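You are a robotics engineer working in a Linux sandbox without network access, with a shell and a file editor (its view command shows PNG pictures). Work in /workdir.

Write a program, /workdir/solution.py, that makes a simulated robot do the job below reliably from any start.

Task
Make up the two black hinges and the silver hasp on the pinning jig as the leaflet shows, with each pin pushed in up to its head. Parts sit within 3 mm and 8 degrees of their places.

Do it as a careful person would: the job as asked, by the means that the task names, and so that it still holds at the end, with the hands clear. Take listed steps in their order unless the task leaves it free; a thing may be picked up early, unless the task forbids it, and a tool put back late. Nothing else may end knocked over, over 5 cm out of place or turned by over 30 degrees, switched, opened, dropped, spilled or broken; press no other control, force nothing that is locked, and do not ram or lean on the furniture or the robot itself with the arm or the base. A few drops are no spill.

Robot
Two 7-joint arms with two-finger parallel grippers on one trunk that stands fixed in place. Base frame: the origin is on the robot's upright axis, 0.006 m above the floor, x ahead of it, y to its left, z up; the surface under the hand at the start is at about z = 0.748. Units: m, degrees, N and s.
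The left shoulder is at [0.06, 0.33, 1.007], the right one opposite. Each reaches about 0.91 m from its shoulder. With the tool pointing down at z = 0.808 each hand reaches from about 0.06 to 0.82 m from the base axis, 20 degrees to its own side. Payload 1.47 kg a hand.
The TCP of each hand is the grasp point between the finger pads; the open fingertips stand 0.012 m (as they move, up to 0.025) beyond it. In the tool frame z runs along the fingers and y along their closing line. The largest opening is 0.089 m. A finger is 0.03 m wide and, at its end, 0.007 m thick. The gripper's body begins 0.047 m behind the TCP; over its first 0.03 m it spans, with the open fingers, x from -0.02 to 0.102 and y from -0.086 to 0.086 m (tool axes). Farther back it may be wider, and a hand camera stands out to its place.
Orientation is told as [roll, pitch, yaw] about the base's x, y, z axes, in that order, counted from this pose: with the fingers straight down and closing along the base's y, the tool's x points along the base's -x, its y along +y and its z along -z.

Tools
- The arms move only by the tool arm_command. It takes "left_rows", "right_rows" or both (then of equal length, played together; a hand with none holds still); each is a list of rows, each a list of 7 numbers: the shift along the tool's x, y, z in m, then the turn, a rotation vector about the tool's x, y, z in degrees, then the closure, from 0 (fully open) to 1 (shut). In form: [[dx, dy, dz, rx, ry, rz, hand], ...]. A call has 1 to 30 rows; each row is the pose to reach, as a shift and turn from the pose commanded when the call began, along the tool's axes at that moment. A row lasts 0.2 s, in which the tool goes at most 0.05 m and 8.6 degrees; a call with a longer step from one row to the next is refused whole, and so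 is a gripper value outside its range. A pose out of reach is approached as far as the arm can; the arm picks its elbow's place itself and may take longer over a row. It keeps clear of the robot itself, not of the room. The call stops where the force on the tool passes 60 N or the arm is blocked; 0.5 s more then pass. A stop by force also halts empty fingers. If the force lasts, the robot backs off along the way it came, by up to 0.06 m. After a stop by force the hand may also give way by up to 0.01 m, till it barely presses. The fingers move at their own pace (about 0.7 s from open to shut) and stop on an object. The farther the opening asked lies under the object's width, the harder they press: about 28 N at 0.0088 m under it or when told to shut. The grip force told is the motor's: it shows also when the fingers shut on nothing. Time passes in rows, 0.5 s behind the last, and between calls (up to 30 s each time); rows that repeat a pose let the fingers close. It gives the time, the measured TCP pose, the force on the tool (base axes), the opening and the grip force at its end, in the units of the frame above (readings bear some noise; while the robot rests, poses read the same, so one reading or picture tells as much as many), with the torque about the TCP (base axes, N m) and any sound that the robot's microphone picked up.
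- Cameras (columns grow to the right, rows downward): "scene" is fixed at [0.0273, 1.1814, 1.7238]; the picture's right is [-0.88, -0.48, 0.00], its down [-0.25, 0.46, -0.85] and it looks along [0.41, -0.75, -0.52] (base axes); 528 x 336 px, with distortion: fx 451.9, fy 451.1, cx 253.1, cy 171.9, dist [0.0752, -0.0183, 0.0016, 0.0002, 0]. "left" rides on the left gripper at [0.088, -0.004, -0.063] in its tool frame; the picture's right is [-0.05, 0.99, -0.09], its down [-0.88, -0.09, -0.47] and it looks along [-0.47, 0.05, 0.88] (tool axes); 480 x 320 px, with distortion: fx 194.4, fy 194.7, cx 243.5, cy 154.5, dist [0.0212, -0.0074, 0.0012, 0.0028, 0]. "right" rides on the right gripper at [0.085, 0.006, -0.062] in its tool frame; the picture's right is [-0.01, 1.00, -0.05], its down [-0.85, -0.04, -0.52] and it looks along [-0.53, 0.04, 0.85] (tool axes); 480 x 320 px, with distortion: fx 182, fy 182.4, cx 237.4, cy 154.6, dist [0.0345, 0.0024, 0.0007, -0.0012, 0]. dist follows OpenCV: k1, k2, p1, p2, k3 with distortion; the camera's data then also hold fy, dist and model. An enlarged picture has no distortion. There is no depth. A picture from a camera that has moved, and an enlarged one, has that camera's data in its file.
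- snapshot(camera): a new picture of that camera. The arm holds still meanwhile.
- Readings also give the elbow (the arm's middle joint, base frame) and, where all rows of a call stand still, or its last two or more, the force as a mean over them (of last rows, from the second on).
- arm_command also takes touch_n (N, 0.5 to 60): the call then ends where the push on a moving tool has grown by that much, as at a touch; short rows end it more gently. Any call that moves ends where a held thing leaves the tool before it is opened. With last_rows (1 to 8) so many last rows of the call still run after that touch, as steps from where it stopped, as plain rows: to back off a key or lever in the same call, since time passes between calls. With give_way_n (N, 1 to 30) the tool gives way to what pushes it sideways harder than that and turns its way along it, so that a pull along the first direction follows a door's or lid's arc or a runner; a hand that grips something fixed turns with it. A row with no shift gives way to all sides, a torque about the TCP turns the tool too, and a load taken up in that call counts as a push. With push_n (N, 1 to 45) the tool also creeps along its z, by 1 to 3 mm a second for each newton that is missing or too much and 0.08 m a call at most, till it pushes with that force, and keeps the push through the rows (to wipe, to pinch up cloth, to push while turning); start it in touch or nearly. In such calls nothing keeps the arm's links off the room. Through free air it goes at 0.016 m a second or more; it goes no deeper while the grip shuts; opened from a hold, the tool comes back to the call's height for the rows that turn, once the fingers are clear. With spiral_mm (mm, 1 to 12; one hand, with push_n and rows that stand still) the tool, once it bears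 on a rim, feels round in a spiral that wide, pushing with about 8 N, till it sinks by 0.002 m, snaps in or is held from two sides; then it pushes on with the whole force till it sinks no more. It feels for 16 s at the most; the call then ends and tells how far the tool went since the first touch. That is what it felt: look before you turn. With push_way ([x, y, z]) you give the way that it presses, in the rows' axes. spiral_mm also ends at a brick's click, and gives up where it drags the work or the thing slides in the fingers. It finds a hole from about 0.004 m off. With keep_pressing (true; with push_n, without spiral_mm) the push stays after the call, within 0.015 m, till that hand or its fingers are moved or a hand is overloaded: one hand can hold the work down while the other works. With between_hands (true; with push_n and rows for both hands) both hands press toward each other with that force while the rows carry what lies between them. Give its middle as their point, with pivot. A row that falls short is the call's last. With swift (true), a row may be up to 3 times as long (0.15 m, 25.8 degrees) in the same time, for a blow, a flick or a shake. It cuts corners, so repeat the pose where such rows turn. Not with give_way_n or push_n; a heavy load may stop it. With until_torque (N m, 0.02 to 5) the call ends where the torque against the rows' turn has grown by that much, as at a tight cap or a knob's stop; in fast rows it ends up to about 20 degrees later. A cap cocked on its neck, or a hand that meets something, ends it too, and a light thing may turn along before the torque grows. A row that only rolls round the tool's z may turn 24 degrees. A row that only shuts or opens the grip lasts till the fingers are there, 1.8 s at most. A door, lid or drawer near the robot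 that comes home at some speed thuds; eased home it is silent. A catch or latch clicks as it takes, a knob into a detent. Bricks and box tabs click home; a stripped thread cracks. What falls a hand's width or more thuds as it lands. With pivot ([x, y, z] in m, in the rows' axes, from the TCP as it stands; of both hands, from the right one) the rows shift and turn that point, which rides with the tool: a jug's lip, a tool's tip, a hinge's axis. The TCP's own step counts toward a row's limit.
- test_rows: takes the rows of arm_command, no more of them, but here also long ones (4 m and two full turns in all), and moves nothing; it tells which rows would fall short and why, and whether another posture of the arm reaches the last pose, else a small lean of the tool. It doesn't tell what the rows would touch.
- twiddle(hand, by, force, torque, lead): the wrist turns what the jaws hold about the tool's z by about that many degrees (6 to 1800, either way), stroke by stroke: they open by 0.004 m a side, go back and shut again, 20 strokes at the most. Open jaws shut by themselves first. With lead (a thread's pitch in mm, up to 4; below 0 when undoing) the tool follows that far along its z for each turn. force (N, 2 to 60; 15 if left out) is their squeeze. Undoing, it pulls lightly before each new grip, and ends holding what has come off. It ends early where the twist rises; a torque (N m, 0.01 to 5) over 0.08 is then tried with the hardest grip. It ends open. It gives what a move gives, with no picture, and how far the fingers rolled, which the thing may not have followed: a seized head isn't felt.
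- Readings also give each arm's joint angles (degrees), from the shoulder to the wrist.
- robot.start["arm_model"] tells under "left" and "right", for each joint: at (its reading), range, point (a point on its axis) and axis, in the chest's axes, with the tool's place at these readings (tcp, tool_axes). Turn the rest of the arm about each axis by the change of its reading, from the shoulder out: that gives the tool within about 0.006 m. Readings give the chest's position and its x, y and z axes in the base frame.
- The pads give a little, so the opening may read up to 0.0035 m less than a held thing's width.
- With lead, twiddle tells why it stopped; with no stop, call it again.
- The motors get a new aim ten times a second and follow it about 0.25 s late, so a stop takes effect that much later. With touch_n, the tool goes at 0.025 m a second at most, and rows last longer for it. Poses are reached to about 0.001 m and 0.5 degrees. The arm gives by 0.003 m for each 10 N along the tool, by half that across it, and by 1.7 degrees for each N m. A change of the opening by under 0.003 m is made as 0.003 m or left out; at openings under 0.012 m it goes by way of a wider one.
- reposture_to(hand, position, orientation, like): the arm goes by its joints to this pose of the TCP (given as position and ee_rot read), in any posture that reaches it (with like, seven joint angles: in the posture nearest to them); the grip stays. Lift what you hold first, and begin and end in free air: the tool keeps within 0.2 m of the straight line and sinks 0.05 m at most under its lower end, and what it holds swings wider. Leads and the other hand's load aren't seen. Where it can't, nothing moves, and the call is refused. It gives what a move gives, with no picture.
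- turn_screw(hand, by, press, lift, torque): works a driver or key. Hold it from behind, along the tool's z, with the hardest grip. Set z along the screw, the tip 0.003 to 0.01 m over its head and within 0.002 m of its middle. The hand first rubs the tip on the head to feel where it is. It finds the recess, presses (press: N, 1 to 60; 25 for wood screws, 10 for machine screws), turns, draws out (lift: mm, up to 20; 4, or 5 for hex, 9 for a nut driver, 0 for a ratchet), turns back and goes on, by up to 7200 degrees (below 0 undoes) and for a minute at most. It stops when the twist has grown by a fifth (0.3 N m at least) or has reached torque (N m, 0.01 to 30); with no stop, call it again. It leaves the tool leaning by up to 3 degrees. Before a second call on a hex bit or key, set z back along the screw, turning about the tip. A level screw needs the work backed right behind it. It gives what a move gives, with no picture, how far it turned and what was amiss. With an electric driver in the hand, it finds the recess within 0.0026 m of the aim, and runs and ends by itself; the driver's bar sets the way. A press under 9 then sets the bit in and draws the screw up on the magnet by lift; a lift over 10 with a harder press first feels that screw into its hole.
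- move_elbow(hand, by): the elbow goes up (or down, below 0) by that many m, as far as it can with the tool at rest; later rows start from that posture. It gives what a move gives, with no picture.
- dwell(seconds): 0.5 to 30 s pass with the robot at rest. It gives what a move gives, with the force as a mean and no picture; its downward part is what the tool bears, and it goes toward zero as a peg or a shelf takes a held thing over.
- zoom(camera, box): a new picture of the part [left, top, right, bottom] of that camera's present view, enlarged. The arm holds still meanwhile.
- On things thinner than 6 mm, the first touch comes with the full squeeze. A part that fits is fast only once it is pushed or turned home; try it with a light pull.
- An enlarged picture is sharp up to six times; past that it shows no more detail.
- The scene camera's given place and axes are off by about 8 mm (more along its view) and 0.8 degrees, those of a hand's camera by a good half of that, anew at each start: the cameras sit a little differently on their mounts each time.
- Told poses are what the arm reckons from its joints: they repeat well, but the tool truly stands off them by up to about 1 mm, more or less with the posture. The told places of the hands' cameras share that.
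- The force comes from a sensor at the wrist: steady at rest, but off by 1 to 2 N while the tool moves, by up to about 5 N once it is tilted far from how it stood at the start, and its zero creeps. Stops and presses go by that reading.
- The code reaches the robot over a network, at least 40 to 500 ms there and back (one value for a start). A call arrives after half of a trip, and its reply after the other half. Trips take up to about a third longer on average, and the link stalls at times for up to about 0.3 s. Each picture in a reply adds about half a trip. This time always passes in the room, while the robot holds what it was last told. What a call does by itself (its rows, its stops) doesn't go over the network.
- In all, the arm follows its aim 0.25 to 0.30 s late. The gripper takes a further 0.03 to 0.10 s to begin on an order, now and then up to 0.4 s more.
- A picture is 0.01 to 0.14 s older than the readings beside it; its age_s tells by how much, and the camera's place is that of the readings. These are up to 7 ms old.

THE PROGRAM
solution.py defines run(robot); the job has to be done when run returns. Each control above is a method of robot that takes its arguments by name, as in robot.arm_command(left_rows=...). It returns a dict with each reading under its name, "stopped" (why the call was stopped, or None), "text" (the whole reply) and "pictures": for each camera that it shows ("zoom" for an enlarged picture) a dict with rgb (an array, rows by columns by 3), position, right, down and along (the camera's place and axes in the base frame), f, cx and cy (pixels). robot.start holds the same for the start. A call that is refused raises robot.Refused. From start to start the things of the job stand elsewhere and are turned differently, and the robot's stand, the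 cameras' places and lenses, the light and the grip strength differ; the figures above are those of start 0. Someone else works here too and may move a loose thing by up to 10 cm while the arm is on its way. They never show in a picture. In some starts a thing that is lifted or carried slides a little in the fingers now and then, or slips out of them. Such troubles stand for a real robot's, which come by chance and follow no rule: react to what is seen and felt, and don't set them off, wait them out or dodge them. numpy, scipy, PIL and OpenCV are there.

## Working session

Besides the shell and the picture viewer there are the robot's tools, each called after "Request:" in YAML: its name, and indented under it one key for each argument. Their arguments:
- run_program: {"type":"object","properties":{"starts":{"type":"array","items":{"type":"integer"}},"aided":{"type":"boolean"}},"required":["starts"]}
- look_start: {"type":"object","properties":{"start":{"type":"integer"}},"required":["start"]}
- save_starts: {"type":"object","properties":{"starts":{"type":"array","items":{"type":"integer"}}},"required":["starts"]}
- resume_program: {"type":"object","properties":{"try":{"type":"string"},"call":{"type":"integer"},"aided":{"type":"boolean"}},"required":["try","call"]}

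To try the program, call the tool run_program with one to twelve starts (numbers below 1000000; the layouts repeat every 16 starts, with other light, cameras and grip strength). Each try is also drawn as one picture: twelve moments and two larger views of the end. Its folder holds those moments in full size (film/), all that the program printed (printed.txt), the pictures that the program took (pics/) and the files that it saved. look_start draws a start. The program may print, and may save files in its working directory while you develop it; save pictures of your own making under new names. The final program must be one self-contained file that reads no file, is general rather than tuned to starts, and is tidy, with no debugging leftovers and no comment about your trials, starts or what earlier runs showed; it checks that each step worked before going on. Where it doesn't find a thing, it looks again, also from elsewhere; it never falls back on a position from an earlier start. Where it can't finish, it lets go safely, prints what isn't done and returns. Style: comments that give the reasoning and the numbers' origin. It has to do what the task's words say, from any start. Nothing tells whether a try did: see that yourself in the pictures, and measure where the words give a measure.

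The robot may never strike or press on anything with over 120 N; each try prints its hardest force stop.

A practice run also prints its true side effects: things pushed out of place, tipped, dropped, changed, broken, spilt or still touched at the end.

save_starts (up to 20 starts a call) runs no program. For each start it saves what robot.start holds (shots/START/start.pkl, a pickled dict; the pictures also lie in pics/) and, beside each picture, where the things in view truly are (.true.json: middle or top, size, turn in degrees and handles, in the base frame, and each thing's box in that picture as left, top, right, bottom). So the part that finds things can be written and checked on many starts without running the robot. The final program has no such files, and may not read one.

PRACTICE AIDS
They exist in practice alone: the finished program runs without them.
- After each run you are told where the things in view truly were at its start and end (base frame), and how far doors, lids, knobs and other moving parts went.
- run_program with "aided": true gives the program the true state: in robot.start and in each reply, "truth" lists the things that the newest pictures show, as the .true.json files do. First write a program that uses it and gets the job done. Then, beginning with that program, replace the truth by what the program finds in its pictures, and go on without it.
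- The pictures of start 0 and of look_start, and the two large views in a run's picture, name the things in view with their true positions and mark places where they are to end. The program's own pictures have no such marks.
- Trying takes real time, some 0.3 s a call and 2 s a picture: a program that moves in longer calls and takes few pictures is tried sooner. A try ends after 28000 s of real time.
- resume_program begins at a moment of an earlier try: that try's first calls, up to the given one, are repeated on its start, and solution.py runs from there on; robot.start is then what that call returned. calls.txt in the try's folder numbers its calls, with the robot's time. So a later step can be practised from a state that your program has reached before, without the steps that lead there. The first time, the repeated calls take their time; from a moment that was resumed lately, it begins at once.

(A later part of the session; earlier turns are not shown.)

View /workdir/w/a.png

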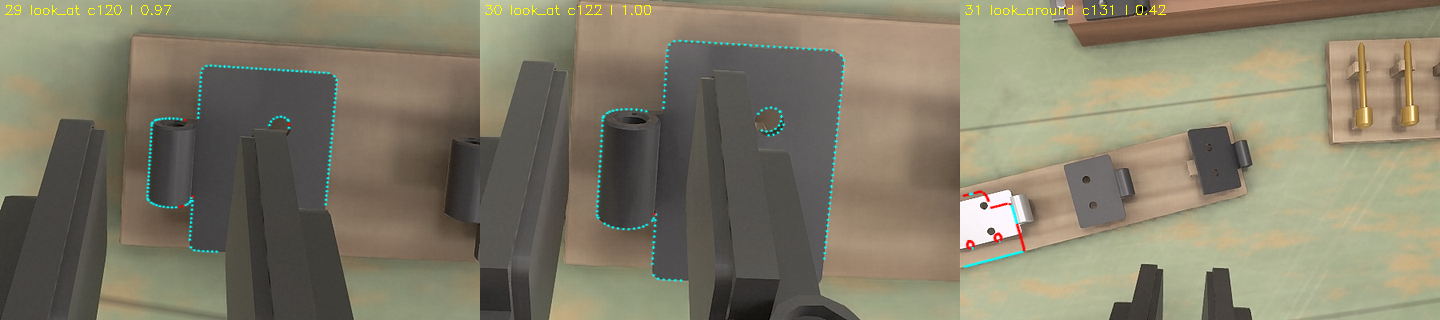

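```bash
cd /workdir; wc -l src/*.py; cat build.sh; cat src/p1_geo.py src/p2_shapes.py
```

```text
   23 src/base0.py
   66 src/base1.py
   40 src/collect.py
   56 src/dbg.py
   40 src/meas.py
   29 src/meas2.py
   84 src/meas_lib.py
   11 src/mont.py
   68 src/p1_geo.py
  270 src/p2_shapes.py
  255 src/p3_vision.py
  182 src/p4_find.py
  197 src/p5_arm.py
  512 src/p6_job.py
   15 src/show.py
   11 src/t1.py
    5 src/t2.py
 1864 total
#!/bin/bash
# dev build: library + hooks + job (+ extras) -> solution.py
cd /workdir/src
cat p1_geo.py p2_shapes.py p3_vision.py p4_find.py p5_arm.py dbg.py p6_job.py "$@" > ../solution.py
python -m py_compile ../solution.py
import itertools

import cv2
import numpy as np
from scipy.spatial.transform import Rotation

# ---------------------------------------------------------------------------------------------
# Geometry. Lengths are in mm, angles in degrees, poses are 4 x 4 matrices in the base frame.
# ---------------------------------------------------------------------------------------------

X, Y, Z = np.eye(3)


def unit(v):
    return v / np.maximum(np.linalg.norm(v, axis=-1, keepdims=True), 1e-12)


def wrap(angle):
    return (angle + 180.0) % 360.0 - 180.0


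def bearing(v):
    return np.degrees(np.arctan2(v[1], v[0]))


def shift(v):
    pose = np.eye(4)
    pose[:3, 3] = v
    return pose


def turn(rotvec, about=(0.0, 0.0, 0.0)):
    """The pose change that turns by a rotation vector about a point."""
    pose = np.eye(4)
    pose[:3, :3] = Rotation.from_rotvec(np.asarray(rotvec, float), degrees=True).as_matrix()
    pose[:3, 3] = about - pose[:3, :3] @ about
    return pose


def turn_between(a, b):
    """The rotation vector (base axes) that takes the axes of pose a to those of pose b."""
    return Rotation.from_matrix(b[:3, :3] @ a[:3, :3].T).as_rotvec(degrees=True)


def swing(a, b):
    """The shortest rotation vector that takes direction a to direction b."""
    axis = np.cross(a, b)
    return unit(axis) * np.degrees(np.arctan2(np.linalg.norm(axis), a @ b))


def apply(pose, points):
    return np.asarray(points, float) @ pose[:3, :3].T + pose[:3, 3]


def inverse(pose):
    return np.linalg.inv(pose)


def norm(v):
    return float(np.linalg.norm(v))


def spread(reach, step):
    """Evenly spaced values from -reach to reach, with 0 among them."""
    count = int(np.ceil(reach / step))
    return np.linspace(-reach, reach, 2 * count + 1)


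# ---------------------------------------------------------------------------------------------
# Shapes. The kit comes in different sizes, but all of it grows by one factor. Its measures are
# given for size 1, at which a leaf is 50 mm wide; they are the proportions that enlarged
# pictures of the parts show. The factor itself is measured on the jig at each start.
# ---------------------------------------------------------------------------------------------

SHEET = 2.4                       # thickness of all plates
KNUCKLE = 5.7                     # outer radius of a knuckle, and height of its axis
LEAF_LENGTH, LEAF_HALF = 42.0, 25.0
HOLE_X, OUTER_HOLE_Y, INNER_HOLE_Y = 28.0, 16.0, 10.0
PEG_HEIGHT, POCKET_DEPTH = 7.0, 4.0
PITCH = 115.0                     # from one hinge axis to the next on the jig
SLOT_X = 70.0                     # from the hasp's axis to its slot, and so to the staple
LOOP_HALF, LOOP_TOP = 9.0, 26.4   # the staple's upright loop
PIN_LENGTH, HEAD_LENGTH, HEAD_RADIUS = 51.0, 13.7, 5.8
NO_EDGES = np.zeros((0, 3)), np.zeros((0, 3))


def rounded_box(x0, x1, y0, y1, radius):
    """An anticlockwise outline; radius is one value, or one for each corner from (x1, y1) on."""
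    points = []
    corners = [(x1, y1, 1, 1), (x0, y1, -1, 1), (x0, y0, -1, -1), (x1, y0, 1, -1)]
    for i, ((x, y, sx, sy), r) in enumerate(zip(corners, np.broadcast_to(radius, 4))):
        angles = np.radians(90 * i + np.linspace(0, 90, 13))
        points.append(np.c_[x - sx * r + r * np.cos(angles), y - sy * r + r * np.sin(angles)])
    return np.vstack(points)


def ring(x, y, radius):
    return rounded_box(x - radius, x + radius, y - radius, y + radius, radius)


def along_outline(outline, spacing):
    """Evenly spaced points on a closed outline, with their tangents."""
    closed = np.vstack([outline, outline[:1]])
    run = np.r_[0, np.cumsum(np.linalg.norm(np.diff(closed, axis=0), axis=1) + 1e-9)]
    count = max(12, int(run[-1] / spacing))
    marks = (np.arange(count) + 0.5) * run[-1] / count

    def at(s):
        return np.column_stack([np.interp(s, run, column) for column in closed.T])

    return at(marks), unit(at(marks + 0.2) - at(marks - 0.2))


class Plate:
    """A convex outline with holes, between two heights of its own frame."""

    def __init__(self, outline, low, high, holes=(), frame=np.eye(4), hides=True, spacing=1.2):
        loops = [along_outline(outline, spacing)] + [along_outline(h[::-1], 1.0) for h in holes]
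        self.points, self.tangents = (np.vstack(part) for part in zip(*loops))
        self.low, self.high, self.frame, self.hides = low, high, frame, hides
        self.hull = apply(frame, [[*p, z] for p in outline[::2] for z in (low, high)])

    def edges(self, eye, blur, dark):
        """Points and tangents of the edges seen from eye.

        A wall that is seen has two edges. Where they lie closer than blur, they merge into the
        stronger one: the outer one for a dark part, the rim of the face for a bright one.
        """
        eye = apply(inverse(self.frame), eye)
        near, far = (self.high, self.low) if eye[2] > self.low else (self.low, self.high)
        flat = np.zeros(len(self.points))
        rim, foot = np.c_[self.points, flat + near], np.c_[self.points, flat + far]
        tangents = np.c_[self.tangents, flat]
        wall = (np.cross(tangents, Z) * unit(eye - rim)).sum(1) * (self.high - self.low)
        merged = (wall > 0) & (wall < blur)
        use_rim = ~(merged & dark)
        use_foot = (wall >= blur) | (merged & dark)
        return (apply(self.frame, np.vstack([rim[use_rim], foot[use_foot]])),
                np.vstack([tangents[use_rim], tangents[use_foot]]) @ self.frame[:3, :3].T)


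class Turned:
    """A convex solid of revolution about the z of its own frame; profile lists (z, radius)."""

    hides = True

    def __init__(self, profile, frame, bright_end=False):
        self.profile, self.frame, self.bright_end = np.array(profile, float), frame, bright_end
        angles = np.radians(np.arange(0, 360, 20))
        self.hull = apply(frame, [[r * np.cos(a), r * np.sin(a), z]
                                  for z, r in profile for a in angles])

    def edges(self, eye, blur, dark):
        """Points and anticlockwise tangents of the outline seen from eye, and of a bright end."""
        eye = apply(inverse(self.frame), eye)
        steps = unit(np.diff(self.profile, axis=0))
        faces = np.vstack([[-1, 0], np.c_[-steps[:, 1], steps[:, 0]], [1, 0]])
        points, tangents = [], []
        for i, (z, r) in enumerate(self.profile):
            angles = np.linspace(0, 2 * np.pi, max(12, int(6 * r)), endpoint=False)
            radial = np.c_[np.cos(angles), np.sin(angles), 0 * angles]
            circle = r * radial + z * Z
            before, after = (((f[0] * Z + f[1] * radial) * (eye - circle)).sum(1) > 0
                             for f in faces[i:i + 2])
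            keep = before != after
            if self.bright_end and i == len(steps):
                keep |= after
            points.append(circle[keep])
            tangents.append(np.cross(Z, radial)[keep])
        for (z0, r0), (z1, r1) in zip(self.profile, self.profile[1:]):
            cosine = (r0 + (r1 - r0) / (z1 - z0) * (eye[2] - z0)) / max(norm(eye[:2]), 1e-6)
            count = int((z1 - z0) / 1.0)
            if abs(cosine) < 1 and count:
                for angle in np.arctan2(eye[1], eye[0]) + np.arccos(cosine) * np.array([1, -1]):
                    radial = np.array([np.cos(angle), np.sin(angle), 0])
                    a, b = r0 * radial + z0 * Z, r1 * radial + z1 * Z
                    points.append(a + np.outer((np.arange(count) + 0.5) / count, b - a))
                    tangents.append(np.tile(unit(b - a), (count, 1)))
        points, tangents = np.vstack(points), np.vstack(tangents)
        outward = points - Z * self.profile[[0, -1], 0].mean()
        tangents *= np.sign((np.cross(tangents, eye - points) * outward).sum(1, keepdims=True))
        return apply(self.frame, points), tangents @ self.frame[:3, :3].T


class Block:
    """A box that hides what lies behind it, but whose own edges aren't used."""

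    hides = True

    def __init__(self, xs, ys, zs):
        self.hull = np.array(list(itertools.product(xs, ys, zs)), float)

    def edges(self, eye, blur, dark):
        return NO_EDGES


class Slab:
    """A convex outline in x and z, between two values of y, that shows only its silhouette."""

    hides = True

    def __init__(self, outline, ys):
        self.hull = np.array([[x, y, z] for x, z in outline[::2] for y in ys])

    def edges(self, eye, blur, dark):
        rays = self.hull - eye
        rays = apply(turn(swing(rays.mean(0), Z)), rays)
        order = cv2.convexHull(np.float32(rays[:, :2] / rays[:, 2:]), returnPoints=False)
        return along_outline(self.hull[order.ravel()], 0.5)


class Shifted:
    """A piece of a part, as a piece of the jig that the part lies on."""

    def __init__(self, piece, offset, dark):
        self.piece, self.offset, self.dark = piece, np.array(offset), dark
        self.hull, self.hides = piece.hull + offset, piece.hides

    def edges(self, eye, blur, dark):
        points, tangents = self.piece.edges(eye - self.offset, blur, self.dark)
        return points + self.offset, tangents


class Shape:
    def __init__(self, name, colour, pieces):
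        self.name, self.colour, self.pieces = name, colour, pieces
        self.hull = np.vstack([piece.hull for piece in pieces])
        self.middle = (self.hull.min(0) + self.hull.max(0)) / 2


class Body:
    """A shape with a pose and a size; support is the share of its edges that a picture showed."""

    def __init__(self, shape, pose, size=1.0, support=0.0):
        self.shape, self.pose, self.size, self.support = shape, pose, size, support

    def at(self, points):
        return apply(self.pose, self.size * np.asarray(points, float))

    def local(self, points):
        return apply(inverse(self.pose), points) / self.size

    def moved(self, change):
        return Body(self.shape, change @ self.pose, self.size, self.support)

    def covers(self, point, margin):
        """Whether the point lies within the margin of the body, as seen from above."""
        half = np.ptp(self.shape.hull, axis=0) / 2 + margin / self.size
        return bool((np.abs(self.local(point) - self.shape.middle) < half)[:2].all())

    def overlaps(self, other):
        return self.covers(other.middle, 8.0) or other.covers(self.middle, 8.0)

    @property
    def middle(self):
        return self.at(self.shape.middle)

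    @property
    def corners(self):
        return self.at(self.shape.hull)


# Every part's axes are those of the jig once the part is in its place: x along the jig towards
# the pocket, y the way the pins go in, z up. A leaf's origin lies under the middle of its
# hinge axis, the staple's under its middle, a pin's on its axis where the head begins.
ALONG_Y = turn([-90, 0, 0])
UPRIGHT = turn([90, 0, 0])


def leaf_shape(name, colour, side, length, half_width, hole_y, knuckles, slots=()):
    x0, x1 = sorted([6.3 * side, length * side])
    holes = [ring(HOLE_X * side, y, 2.9) for y in (-hole_y, hole_y)] + list(slots)
    pieces = [Plate(rounded_box(x0, x1, -half_width, half_width, 2.0), 0.0, SHEET, holes)]
    for y0, y1 in knuckles:
        profile = [(y0, KNUCKLE - 0.5), (y0 + 0.5, KNUCKLE), (y1 - 0.5, KNUCKLE),
                   (y1, KNUCKLE - 0.5)]
        pieces.append(Turned(profile, shift([0, 0, KNUCKLE]) @ ALONG_Y))
        pieces.append(Block([2.0 * side, 8.0 * side], [y0 + 0.5, y1 - 0.5], [0.0, SHEET]))
    return Shape(name, colour, pieces)


END_KNUCKLES, MIDDLE_KNUCKLE = [(-LEAF_HALF, -11.2), (11.2, LEAF_HALF)], [(-10.3, 10.3)]
OUTER = leaf_shape("outer hinge leaf", "black", -1, LEAF_LENGTH, LEAF_HALF, OUTER_HOLE_Y,
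                   END_KNUCKLES)
HASP = leaf_shape("outer hasp leaf", "silver", -1, LEAF_LENGTH, LEAF_HALF, OUTER_HOLE_Y,
                  END_KNUCKLES)
INNER = leaf_shape("inner hinge leaf", "black", 1, LEAF_LENGTH, LEAF_HALF, INNER_HOLE_Y,
                   MIDDLE_KNUCKLE)
STRAP = leaf_shape("hasp strap", "silver", 1, 94.0, 17.0, INNER_HOLE_Y, MIDDLE_KNUCKLE,
                   [rounded_box(SLOT_X - 10.2, SLOT_X + 10.2, -2.4, 2.4, 0.0)])
STAPLE = Shape("staple", "silver", [
    Plate(rounded_box(-14, 14, -19, 19, 3.0), 0.0, SHEET, [ring(0, y, 2.1) for y in (-12, 12)],
          hides=False),
    Plate(rounded_box(-LOOP_HALF, LOOP_HALF, SHEET, LOOP_TOP, [LOOP_HALF, LOOP_HALF, 0, 0]),
          -1.5, 1.5, [ring(0, LOOP_TOP - LOOP_HALF, 4.3)], UPRIGHT)])
PIN = Shape("pin", "brass", [
    Turned([(-HEAD_LENGTH, 3.85), (-11.6, HEAD_RADIUS), (-0.5, HEAD_RADIUS), (0, 5.3)], ALONG_Y),
    Turned([(0, 2.45), (47.4, 2.45), (PIN_LENGTH, 1.0)], ALONG_Y)])

# The jig's origin lies on its top, under the middle hinge. Its near side is flush with the
# leaves, so that the pins' heads hang free.
JIG_X, JIG_Y, JIG_HEIGHT = (-170.0, 225.0), (-LEAF_HALF, 40.0), 32.0
PEG_PLACES = [(joint * PITCH + x, side * y) for joint in (-1, 0, 1) for side in (-1, 1)
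              for x, y in ((-HOLE_X, OUTER_HOLE_Y), (HOLE_X, INNER_HOLE_Y))]
JIG = Shape("jig", "wood", [
    Plate(rounded_box(*JIG_X, *JIG_Y, 0.0), 0.0, 0.0,
          [rounded_box(PITCH + SLOT_X - 14.55, PITCH + SLOT_X + 14.55, -19.55, 19.55, 0.0)],
          hides=False, spacing=3.0),
    *[Turned([(0, 2.6), (2.6, 2.6), (5.0, 2.15), (PEG_HEIGHT, 1.15)], shift([x, y, 0]), True)
      for x, y in PEG_PLACES]])

# The fingers, in the tool frame.
FULL_OPENING = 88.9
PAD_HALF, FINGER_THICKNESS = 15.0, 7.0


def fingertip_reach(opening):
    """How far the tips stand beyond the TCP: they swing on links 55 mm long, from the 12 mm of
    the open hand to 25 mm at the most, as the robot's description has it."""
    return np.sqrt(55.0 ** 2 - (opening / 2 - 9.0) ** 2) - 30.0


def finger_shape(opening):
    """Each finger is a pad, a plate behind it and a rib, and hangs on a link. The measures are
    those of its silhouette; z counts from the tip and y outwards from the pad's face."""
    tip, pieces = fingertip_reach(opening), []
    for side in (-1, 1):
        for half, end, radius, ys in [(14.83, -1.0, 3.5, (0.04, 2.1)),
                                      (15.63, -1.74, 0.5, (1.56, 7.0)),
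                                      (7.5, -10.65, 0.5, (5.0, 14.0))]:
            pieces.append(Slab(rounded_box(-half, half, tip - 38, tip + end, radius),
                               side * (opening / 2 + np.array(ys))))
        for half, end, ys in [(15.0, -36.0, (0.0, 7.0)), (14.0, -36.0, (5.0, 18.5))]:
            pieces.append(Block([-half, half], side * (opening / 2 + np.array(ys)),
                                [tip - 70, tip + end]))
    return Shape("fingers", "black", pieces)
```

```bash
cd /workdir; cat src/p3_vision.py
```

```text
# ---------------------------------------------------------------------------------------------
# Measuring with pictures: a body's edges are projected, and its pose is changed until they lie
# on the edges that the picture shows.
# ---------------------------------------------------------------------------------------------

DIRECTIONS = 24   # edge normals are sorted into steps of 15 degrees


class Picture:
    """An enlarged (and so undistorted) picture of a hand's camera."""

    def __init__(self, data, tool, mount, opening):
        self.rgb = data["rgb"].astype(np.float32)
        self.f, self.centre = float(data["f"]), np.array([data["cx"], data["cy"]], float)
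        self.limit = np.array(self.rgb.shape[1::-1]) - 1
        self.fingers, self.cache = Body(finger_shape(opening), tool), {}
        self.locate(tool, mount)
        clear = np.ones(self.rgb.shape[:2], np.uint8)
        for piece in self.fingers.shape.pieces:
            corners = self.project(self.fingers.at(piece.hull))
            cv2.fillConvexPoly(clear, cv2.convexHull(corners.astype(np.int32)), 0)
        clear[[0, -1]] = clear[:, [0, -1]] = 0
        self.clearance = cv2.distanceTransform(clear, cv2.DIST_L2, 3)   # to fingers and border

    def locate(self, tool, mount):
        self.tool, self.camera, self.fingers.pose = tool, tool @ mount, tool

    @property
    def eye(self):
        return self.camera[:3, 3]

    def project(self, points):
        seen = (points - self.eye) @ self.camera[:3, :3]
        return self.f * seen[..., :2] / np.maximum(seen[..., 2:], 1.0) + self.centre

    def pixel_size(self, point):
        return max((point - self.eye) @ self.camera[:3, 2], 20.0) / self.f

    def holds(self, pixels, margin=3):
        return ((pixels >= margin) & (pixels <= self.limit - margin)).all(-1)

    def meets(self, corners):
        pixels = self.project(corners)
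        return (pixels.max(0) > 0).all() and (pixels.min(0) < self.limit).all()

    def covered(self, pixels, corners, margin):
        """Which pixels lie in the picture of the convex solid with these corners."""
        hull = cv2.convexHull(self.project(corners).astype(np.float32))[:, 0].astype(float)
        sides = unit(np.roll(hull, -1, axis=0) - hull)
        outward = np.vstack([np.c_[sides[:, 1], -sides[:, 0]], np.eye(2), -np.eye(2)])
        return (pixels @ outward.T < (hull @ outward.T).max(0) + margin).all(-1)

    def contrast(self, colour):
        """The channels in which things of this colour stand out, in units of their grain.

        Brass is hardly brighter than wood and carries streaks of light, but nothing else is so
        poor in blue. For all else, brightness and both colour differences are used.
        """
        key = colour == "brass"
        if key not in self.cache:
            r, g, b = cv2.split(cv2.GaussianBlur(self.rgb, (0, 0), 0.9 if key else 0.7))
            if key:
                channels = (600 * (0.3 * r + 0.7 * g - b) / (r + g + b + 60))[..., None]
            else:
                channels = np.dstack([(r + g + b) / 3, r - g, (r + g) / 2 - b])
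                channels *= 100 / max(np.median(channels[..., 0]), 30.0)
            grain = np.median(np.linalg.norm(np.diff(channels, axis=1), axis=2))
            self.cache[key] = np.ascontiguousarray(channels / max(grain, 1.0), np.float32)
        return self.cache[key]

    def edge_maps(self, colour, blur):
        """For each direction of the normal, how much each pixel looks like such an edge."""
        key = (colour == "brass", round(blur, 1))
        if key not in self.cache:
            self.cache[key] = edge_maps(self.contrast(colour), key[1])
        return self.cache[key]


def edge_maps(channels, blur):
    smooth = cv2.GaussianBlur(channels, (0, 0), blur).reshape(channels.shape)
    gy, gx = np.gradient(smooth * np.float32(np.hypot(blur, 1.0)), axis=(0, 1))
    xx, xy, yy = (gx * gx).sum(2), (gx * gy).sum(2), (gy * gy).sum(2)
    energy = xx + yy + 1e-6
    strength = energy / (energy + 16.0)   # an edge of four times the grain counts half
    maps = []
    for angle in np.arange(DIRECTIONS) * 2 * np.pi / DIRECTIONS:
        c, s = float(np.cos(angle)), float(np.sin(angle))
        agreement = np.maximum(2 * (c * c * xx + 2 * c * s * xy + s * s * yy) / energy - 1, 0)
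        if channels.shape[2] == 1:   # brass: the one channel must fall on the way out
            agreement *= c * gx[..., 0] + s * gy[..., 0] < 0
        maps.append(strength * agreement ** 2)
    return np.array(maps, np.float32)


def direction_index(normals):
    angles = np.arctan2(normals[..., 1], normals[..., 0])
    return np.round(angles * DIRECTIONS / (2 * np.pi)).astype(int) % DIRECTIONS


def visible_edges(body, picture, others=()):
    """The body's edge points that nothing hides: (points, pixels, outward normals there)."""
    if body.shape.name == "fingers":   # each picture has its own opening
        body = Body(picture.fingers.shape, body.pose)
    pixel = picture.pixel_size(body.middle)
    eye, dark = body.local(picture.eye), body.shape.colour == "black"
    pieces = [piece for piece in body.shape.pieces if picture.meets(body.at(piece.hull))]
    found = [piece.edges(eye, 3 * pixel / body.size, dark) for piece in pieces] or [NO_EDGES]
    owner = np.concatenate([np.full(len(p), i) for i, (p, _) in enumerate(found)])
    points, tangents = (np.vstack(part) for part in zip(*found))
    pixels = picture.project(body.at(points))
    run = picture.project(body.at(points + 0.1 * tangents)) - pixels
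    keep, margin = picture.holds(pixels), 2.0 + 0.5 / pixel
    if body.shape.name != "fingers":
        keep[keep] = picture.clearance[tuple(pixels[keep, ::-1].astype(int).T)] > margin
    for i, piece in enumerate(pieces):
        if piece.hides:
            keep &= (owner == i) | ~picture.covered(pixels, body.at(piece.hull), 0.5)
    for other in others:
        if picture.meets(other.corners):
            for piece in other.shape.pieces:
                keep &= ~picture.covered(pixels, other.at(piece.hull), margin)
    return body.at(points[keep]), pixels[keep], unit(np.c_[-run[keep, 1], run[keep, 0]])


def nearest_edges(picture, colour, pixels, normals, reach):
    """For each pixel, the way along its normal to the likeliest edge, and that edge's weight."""
    channels = picture.contrast(colour)
    way = np.arange(-reach - 1.0, reach + 1.01, 0.25)
    lines = []
    for aside in (-1.5, 0.0, 1.5):
        start = pixels + aside * np.c_[normals[:, 1], -normals[:, 0]]
        grid = (start[:, None] + way[None, :, None] * normals[:, None]).astype(np.float32)
        values = cv2.remap(channels, grid, None, cv2.INTER_CUBIC, borderMode=cv2.BORDER_REPLICATE)
        lines.append(values.reshape(len(pixels), len(way), -1))
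    profile = sum(lines) / 3
    fall, way = profile[:, :-4] - profile[:, 4:], way[3:-3]
    slope = np.maximum(fall[..., 0], 0) if colour == "brass" else np.linalg.norm(fall, axis=2)
    before, here, after = slope[:, :-2], slope[:, 1:-1], slope[:, 2:]
    crosswise = np.linalg.norm(lines[2] - lines[0], axis=2)[:, 3:-3] / 3
    strength = ((here >= after) & (here > before) & (here > 1.5 * crosswise)) * here ** 2
    strength /= here ** 2 + max(9.0, 0.04 * np.median(here.max(1)) ** 2)
    best = (np.arange(len(pixels)), (strength * np.exp(-0.5 * (way / reach) ** 2)).argmax(1))
    bend = np.minimum(before[best] - 2 * here[best] + after[best], -1e-6)
    between = np.clip(0.125 * (before[best] - after[best]) / bend, -0.125, 0.125)
    return way[best[1]] + between, strength[best]


def best_of(body, picture, changes, step, others=()):
    """The body under that one of the pose changes with which its edges match the picture best."""
    points, _, normals = visible_edges(body, picture, others)
    if len(points) < 10:
        return body
    every = max(1, len(points) // 150)
    points, normals = points[::every], normals[::every]
    blur = float(np.clip(0.5 * step / picture.pixel_size(body.middle), 0.6, 3.0))
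    maps = picture.edge_maps(body.shape.colour, blur)
    changes = np.asarray(changes)
    tried = points @ changes[:, :3, :3].transpose(0, 2, 1) + changes[:, None, :3, 3]
    pixels = np.clip(np.round(picture.project(tried)).astype(int), 0, picture.limit)
    scores = maps[direction_index(normals), pixels[..., 1], pixels[..., 0]].mean(1)
    return body.moved(changes[scores.argmax()])


def combined(turns, *shifts):
    """All pose changes that are made up of one of the turns and one shift out of each list."""
    sums = np.zeros((1, 3))
    for options in shifts:
        sums = (sums[:, None] + np.asarray(options)[None]).reshape(-1, 3)
    changes = np.repeat(np.asarray(turns)[:, None], len(sums), axis=1)
    changes[..., :3, 3] += sums
    return changes.reshape(-1, 4, 4)


def search_level(body, picture, reach, yaw, height=0.0, others=()):
    """Tries the body at other places, headings and heights (along the line of sight)."""
    step = max(1.0, picture.pixel_size(body.middle))
    sight = body.middle - picture.eye
    lever = np.linalg.norm(body.corners - body.middle, axis=1).max()
    turns = [turn(a * Z, body.middle) for a in spread(yaw, np.degrees(1.3 * step / lever))]
    changes = combined(turns, np.outer(spread(reach, step), X), np.outer(spread(reach, step), Y),
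                       np.outer(spread(height, step * norm(sight) / lever), sight / sight[2]))
    return best_of(body, picture, changes, step, others)


def edge_equations(body, picture, others, reach):
    """Each edge point's miss (pixels) and weight, and how the miss changes with the body's shift
    (mm), its turn about its middle (degrees), its growth (a fraction) and its glare (pixels):
    a bright face spreads over all its edges, into its holes as well as outwards."""
    points, pixels, normals = visible_edges(body, picture, others)
    if not len(points):
        return np.zeros(0), np.zeros(0), np.zeros((0, 8))
    miss, weight = nearest_edges(picture, body.shape.colour, pixels, normals, reach)
    axes = picture.camera[:3, :3]
    depth = (points - picture.eye) @ axes[:, 2]
    pull = np.c_[picture.f * normals, -((pixels - picture.centre) * normals).sum(1)]
    pull = pull @ axes.T / depth[:, None]
    lever = points - body.middle
    return miss, weight, np.c_[pull, np.radians(np.cross(lever, pull)), (lever * pull).sum(1),
                               np.ones(len(miss))]


def fit(body, pictures, others=(), height=10.0, tilt=0.0, yaw=10.0, grow=0.0, reach=5.0):
    """The body fitted to the pictures' edges, which are sought up to reach pixels away.

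    height (mm), tilt, yaw (degrees) and grow (a fraction) tell how unsure the given body is in
    these respects; 0 keeps them as they are.
    """
    doubt = np.maximum([10.0, 10.0, height, tilt, tilt, yaw, grow, 0.3], 1e-6)
    total, support = np.zeros(8), 0.0
    least = max(1.5, 0.5 / min(picture.pixel_size(body.middle) for picture in pictures))
    for now in np.r_[np.geomspace(max(reach, 1.5 * least), least, 7), least]:
        found = [edge_equations(body, picture, others, now) for picture in pictures]
        miss, weight, slopes = (np.concatenate(part) for part in zip(*found))
        if len(miss) < 20:
            return Body(body.shape, body.pose, body.size, 0.0)
        miss = miss - total[7]
        near = np.maximum(0.9, 0.25 * np.linalg.norm(slopes[:, :3], axis=1))   # pixels, or 0.25 mm
        support = float(np.mean((np.abs(miss) < near) & (weight > 0.3)))
        step = np.zeros(8)
        for _ in range(3):   # misses beyond a third of the reach count less and less
            trust = weight / (1 + ((miss - slopes @ step) / (now / 3)) ** 2) ** 2
            step = np.linalg.solve(slopes.T @ (slopes * trust[:, None]) + np.diag(doubt ** -2),
                                   slopes.T @ (miss * trust) - total / doubt ** 2)
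        total += step
        middle = body.middle
        body = Body(body.shape, turn(step[3:6]) @ body.pose, body.size * (1 + step[6]))
        body = body.moved(shift(middle + step[:3] - body.middle))
    body.support = support
    return body


def refit(body, pictures, others=()):
    """The body fitted to the pictures. One picture tells height and tilt only to about a
    millimetre and three degrees, so they are changed only where that fits clearly better."""
    kept = fit(body, pictures, others, height=0.2)
    free = fit(fit(body, pictures, others, tilt=8.0, reach=12.0), pictures, others, tilt=8.0)
    return free if free.support > kept.support + 0.1 else kept


def true_mount(pictures, mount):
    """Where the camera really sits on the hand, from pictures of the fingers; None if they don't
    show it. The told place is off by about 4 mm, and by more along the view: three times that
    is searched across the view and five times along it."""
    for picture in pictures:
        picture.locate(np.eye(4), mount)
    fingers, (right, down, along) = pictures[0].fingers, mount[:3, :3].T
    for across, deep, step in ((12.0, 20.0, 1.0), (1.5, 4.0, 0.4)):
        changes = combined([np.eye(4)], np.outer(spread(across, step), right),
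                           np.outer(spread(across, step), down),
                           np.outer(spread(deep, 2 * step), along))
        fingers = best_of(fingers, pictures[0], changes, step)
    fingers = fit(fit(fingers, pictures, yaw=0.0, reach=8.0), pictures, tilt=0.05, yaw=0.05)
    return inverse(fingers.pose) @ mount if fingers.support > 0.6 else None
```

```bash
cd /workdir; cat src/p4_find.py
```

```text
# ---------------------------------------------------------------------------------------------
# Finding things: pictures are laid flat on a level plane and searched for colours and outlines.
# ---------------------------------------------------------------------------------------------

WORK_X, WORK_Y = (280.0, 960.0), (-760.0, 760.0)   # all of the table that the hands can get at
REST_HEIGHT = {OUTER: 23.0, INNER: 23.0, STRAP: 23.0, PIN: 26.0, STAPLE: 3.0}   # over the table


def level_grid(height, step, xs=WORK_X, ys=WORK_Y):
    """Points of a level plane: x grows with the column, y with the row."""
    x, y = np.meshgrid(np.arange(*xs, step), np.arange(*ys, step))
    return np.dstack([x, y, np.full(x.shape, height)])


def laid_flat(picture, values, grid):
    """The picture's values at the grid's points, and how well it shows each (0 for not at all)."""
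    pixels = picture.project(grid).astype(np.float32)
    return (cv2.remap(values, pixels, None, cv2.INTER_LINEAR, borderMode=cv2.BORDER_REPLICATE),
            cv2.remap(np.maximum(picture.clearance - 4, 0), pixels, None, cv2.INTER_LINEAR))


def tints(picture):
    """Brightness, redness and yellowness as logarithms, counted from the picture's commonest
    colour. That is the table's, so the camera's own cast and exposure drop out."""
    if "tints" not in picture.cache:
        r, g, b = cv2.split(np.log(cv2.GaussianBlur(picture.rgb, (0, 0), 0.7) + 8))
        values = np.dstack([(r + g + b) / 3, r - g, g - b])
        greener = values[..., 1] <= np.median(values[..., 1])
        picture.cache["tints"] = values - np.median(values[greener], axis=0)
    return picture.cache["tints"]


def mosaic(pictures, grid):
    """The tints at the grid's points, and which of the points any picture shows."""
    views = [laid_flat(picture, tints(picture), grid) for picture in pictures]
    total = sum(clear for _, clear in views)
    blend = sum(values * clear[..., None] for values, clear in views)
    return blend / np.maximum(total, 1e-6)[..., None], total > 0


def table_height(pictures):
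    """The height at which the overlapping pictures agree best on the marks of the table's top."""
    top = min(picture.tool[2, 3] for picture in pictures)
    heights = np.arange(top - 480, top - 150, 3.0)
    marks = []
    for picture in pictures:
        values = tints(picture)[..., :2]
        detail = cv2.GaussianBlur(values, (0, 0), 2.0) - cv2.GaussianBlur(values, (0, 0), 8.0)
        marks.append(np.tanh(detail / np.median(np.abs(detail), axis=(0, 1)) / 2))
    scores = []
    for height in heights:
        grid = level_grid(height, 6.0)
        views = [laid_flat(picture, values, grid) for picture, values in zip(pictures, marks)]
        stack = np.array([values * (clear > 0)[..., None] for values, clear in views])
        count = sum(clear > 0 for _, clear in views)
        agreement = (stack.sum(0) ** 2 - (stack ** 2).sum(0)).sum()
        scores.append(agreement / np.sqrt((count * (count - 1)).sum() + 1))
    return float(heights[np.argmax(scores)])


def bare_spots(pictures, table, radius):
    """Points of the table between the arms with nothing near them, barest first. Boards are
    brighter than the table and redder; its own blotches are too, but they are small."""
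    step = 4.0
    grid = level_grid(table, step, (300.0, 700.0), (-300.0, 300.0))
    colours, shown = mosaic(pictures, grid)
    odd = np.where(shown, np.linalg.norm(cv2.GaussianBlur(colours, (0, 0), 2.5), axis=2), 9.0)
    disc = cv2.getStructuringElement(cv2.MORPH_ELLIPSE, (2 * int(radius / step) + 1,) * 2)
    odd = cv2.dilate(odd, disc, borderValue=9.0)[::8, ::8].ravel()
    order = np.argsort(odd)
    return grid[::8, ::8].reshape(-1, 3)[order[odd[order] < odd.min() + 0.1]]


def find_jig(pictures, table):
    """The jig is the reddest long bar on the table; its pegs and pocket tell which way round."""
    step, length, found = 2.0, JIG_X[1] - JIG_X[0], []
    grid = level_grid(table + JIG_HEIGHT, step)
    redness = cv2.GaussianBlur(mosaic(pictures, grid)[0][..., 1], (0, 0), 1.0)
    disc = cv2.getStructuringElement(cv2.MORPH_ELLIPSE, (13, 13))   # drops the table's blotches
    redness = cv2.morphologyEx(redness, cv2.MORPH_OPEN, disc)
    for level in (0.55, 0.65, 0.75, 0.85):
        mask = np.uint8(redness > level * redness.max())
        for contour in cv2.findContours(mask, cv2.RETR_EXTERNAL, cv2.CHAIN_APPROX_SIMPLE)[0]:
            centre, sides, angle = cv2.minAreaRect(contour)
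            size = step * max(sides) / length
            if not (0.75 < size < 1.3 and 4.5 * min(sides) < max(sides) < 8 * min(sides)):
                continue
            middle = grid[0, 0] + step * np.array([*centre, 0.0])
            for heading in angle + 90 * (sides[1] > sides[0]) + np.array([0, 180]):
                jig = Body(JIG, shift(middle) @ turn(heading * Z) @ shift(-size * JIG.middle), size)
                for reach in (7.0, 3.0):
                    jig = fit(jig, pictures, grow=0.05, reach=reach)
                found.append(jig)
    best = max(found, key=lambda jig: jig.support, default=None)
    return best if best and best.support > 0.4 else None


def sightings(shape, size, picture, height, count):
    """The places, at this height, where the picture looks most like the shape seen from above."""
    step = 1.2 if shape in (PIN, STAPLE) else 1.6
    plane = height + (shape is not PIN) * SHEET * size
    frame = np.array([[0, 0], [1, 0], [0, 1], [1, 1]]) * picture.limit
    rays = np.c_[(frame - picture.centre) / picture.f, np.ones(4)] @ picture.camera[:3, :3].T
    reach = picture.eye + rays * (plane - picture.eye[2]) / np.minimum(rays[:, 2:], -0.6)
    grid = level_grid(plane, step, *zip(reach.min(0)[:2], reach.max(0)[:2]))
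    finer = step / picture.pixel_size(grid.mean((0, 1)))
    contrast = cv2.GaussianBlur(picture.contrast(shape.colour), (0, 0), 0.4 * finer)
    channels, clear = laid_flat(picture, contrast, grid)
    maps = edge_maps(np.atleast_3d(channels) / max(finer, 1.0) ** 0.5, 0.6) * (clear > 0)

    points, tangents = (np.vstack(part) for part in zip(
        *[piece.edges(np.array([0.1, 0.1, 1e4]), 1.0, False) for piece in shape.pieces]))
    low = np.flatnonzero(points[:, 2] < KNUCKLE + 2)   # what stands higher shifts with the view
    low = low[np.linspace(0, len(low) - 1, 64).astype(int)]
    points, normals = (points[low] - shape.middle) * size / step, np.cross(tangents[low], Z)
    rim, (rows, columns) = int(np.abs(points).max() * 1.5) + 1, clear.shape
    maps = np.pad(maps, [(0, 0), (rim, rim), (rim, rim)])
    best, heading = np.zeros((2, rows, columns), np.float32)
    for yaw in np.arange(0.0, 180.0 if shape is STAPLE else 360.0, 5.0):
        score = np.zeros_like(best)
        offsets = np.round(apply(turn(yaw * Z), points)).astype(int) + rim
        for (x, y, _), way in zip(offsets, direction_index(apply(turn(yaw * Z), normals))):
            score += maps[way, y:y + rows, x:x + columns]
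        heading[score > best], best = yaw, np.maximum(best, score)

    found = []
    while len(found) < count and best.max() > 0.25 * len(points):
        row, column = np.unravel_index(best.argmax(), best.shape)
        cv2.circle(best, (int(column), int(row)), int(15 / step), 0.0, -1)
        place = shift([*grid[row, column, :2], height])
        # The outlines are nearly the same end for end, so both ways round are fitted.
        tries = [Body(shape, place @ turn((heading[row, column] + half) * Z)
                      @ shift(-size * shape.middle * [1, 1, 0]), size) for half in (0, 180)]
        tries = [fit(body, [picture], height=3.0, reach=max(3.0, 2.5 * finer)) for body in tries]
        found.append(judged(max(tries, key=lambda body: body.support), picture))
    return found


def judged(body, picture):
    """The sighting with less support where it is cut off or has the wrong colour, and an outer
    leaf named by its brightness."""
    def sample(values, points):
        columns, rows = np.clip(picture.project(points) + 0.5, 0, picture.limit).astype(int).T
        return values[rows, columns]

    shape = body.shape
    if shape is PIN:   # yellower than both sides, at the head and along the shank
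        left, own, right = (sample(tints(picture), body.at([[x, y, 0] for y in (-9, -5, 15, 30)]))
                            @ [0, 0.3, 1] for x in (-11, 0, 11))
        excess = own - np.maximum(left, right)
        coloured = excess[:2].mean() > 0.1 and excess[2:].mean() > 0.0 and own.mean() > 0.12
    else:
        spots = body.at([[shape.middle[0] + x, y, SHEET] for x in (-6, 6) for y in (-7, 7)])
        r, g, b = np.median(sample(picture.rgb, spots), axis=0) + 8
        # Seen from straight above, flat faces mirror the light: black ones are then as bright as
        # the table and silver ones 2.5 times that. From 30 degrees aside both are half as bright.
        slant = norm(swing(picture.eye - body.middle, Z))
        brightness = np.median(sample(tints(picture), spots)[:, 0])
        silver = brightness > np.interp(slant, [5, 30], [0.4, -0.15])
        if shape in (OUTER, HASP):
            shape = HASP if silver else OUTER
        # Steel is grey but for the camera's cast; wood has about twice as much red as blue.
        coloured = r / b < 1.45 and g / b < 1.3 and silver == (shape.colour == "silver")
    shown = np.mean(sample(picture.clearance, body.corners) > 2)
    return Body(shape, body.pose, body.size,
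                body.support * (0.5 + 0.5 * shown) * (1.0 if coloured else 0.7))


def find_parts(pictures, shapes, size, table, loose=False):
    """The likeliest sightings of these shapes, best first. Parts lie at the height of their
    rests; loose ones are sought at the heights of the table and the boards too."""
    found = []
    for picture, shape in itertools.product(pictures, {OUTER if s is HASP else s for s in shapes}):
        for height in (0.0, 12.0, 24.0, 34.0) if loose else [REST_HEIGHT[shape]]:
            found += sightings(shape, size, picture, table + height * size, 2 if loose else 4)
    kept = []
    for body in sorted(found, key=lambda body: -body.support):
        if body.support > 0.55 and not any(body.overlaps(other) for other in kept):
            kept.append(body)
    return kept
```

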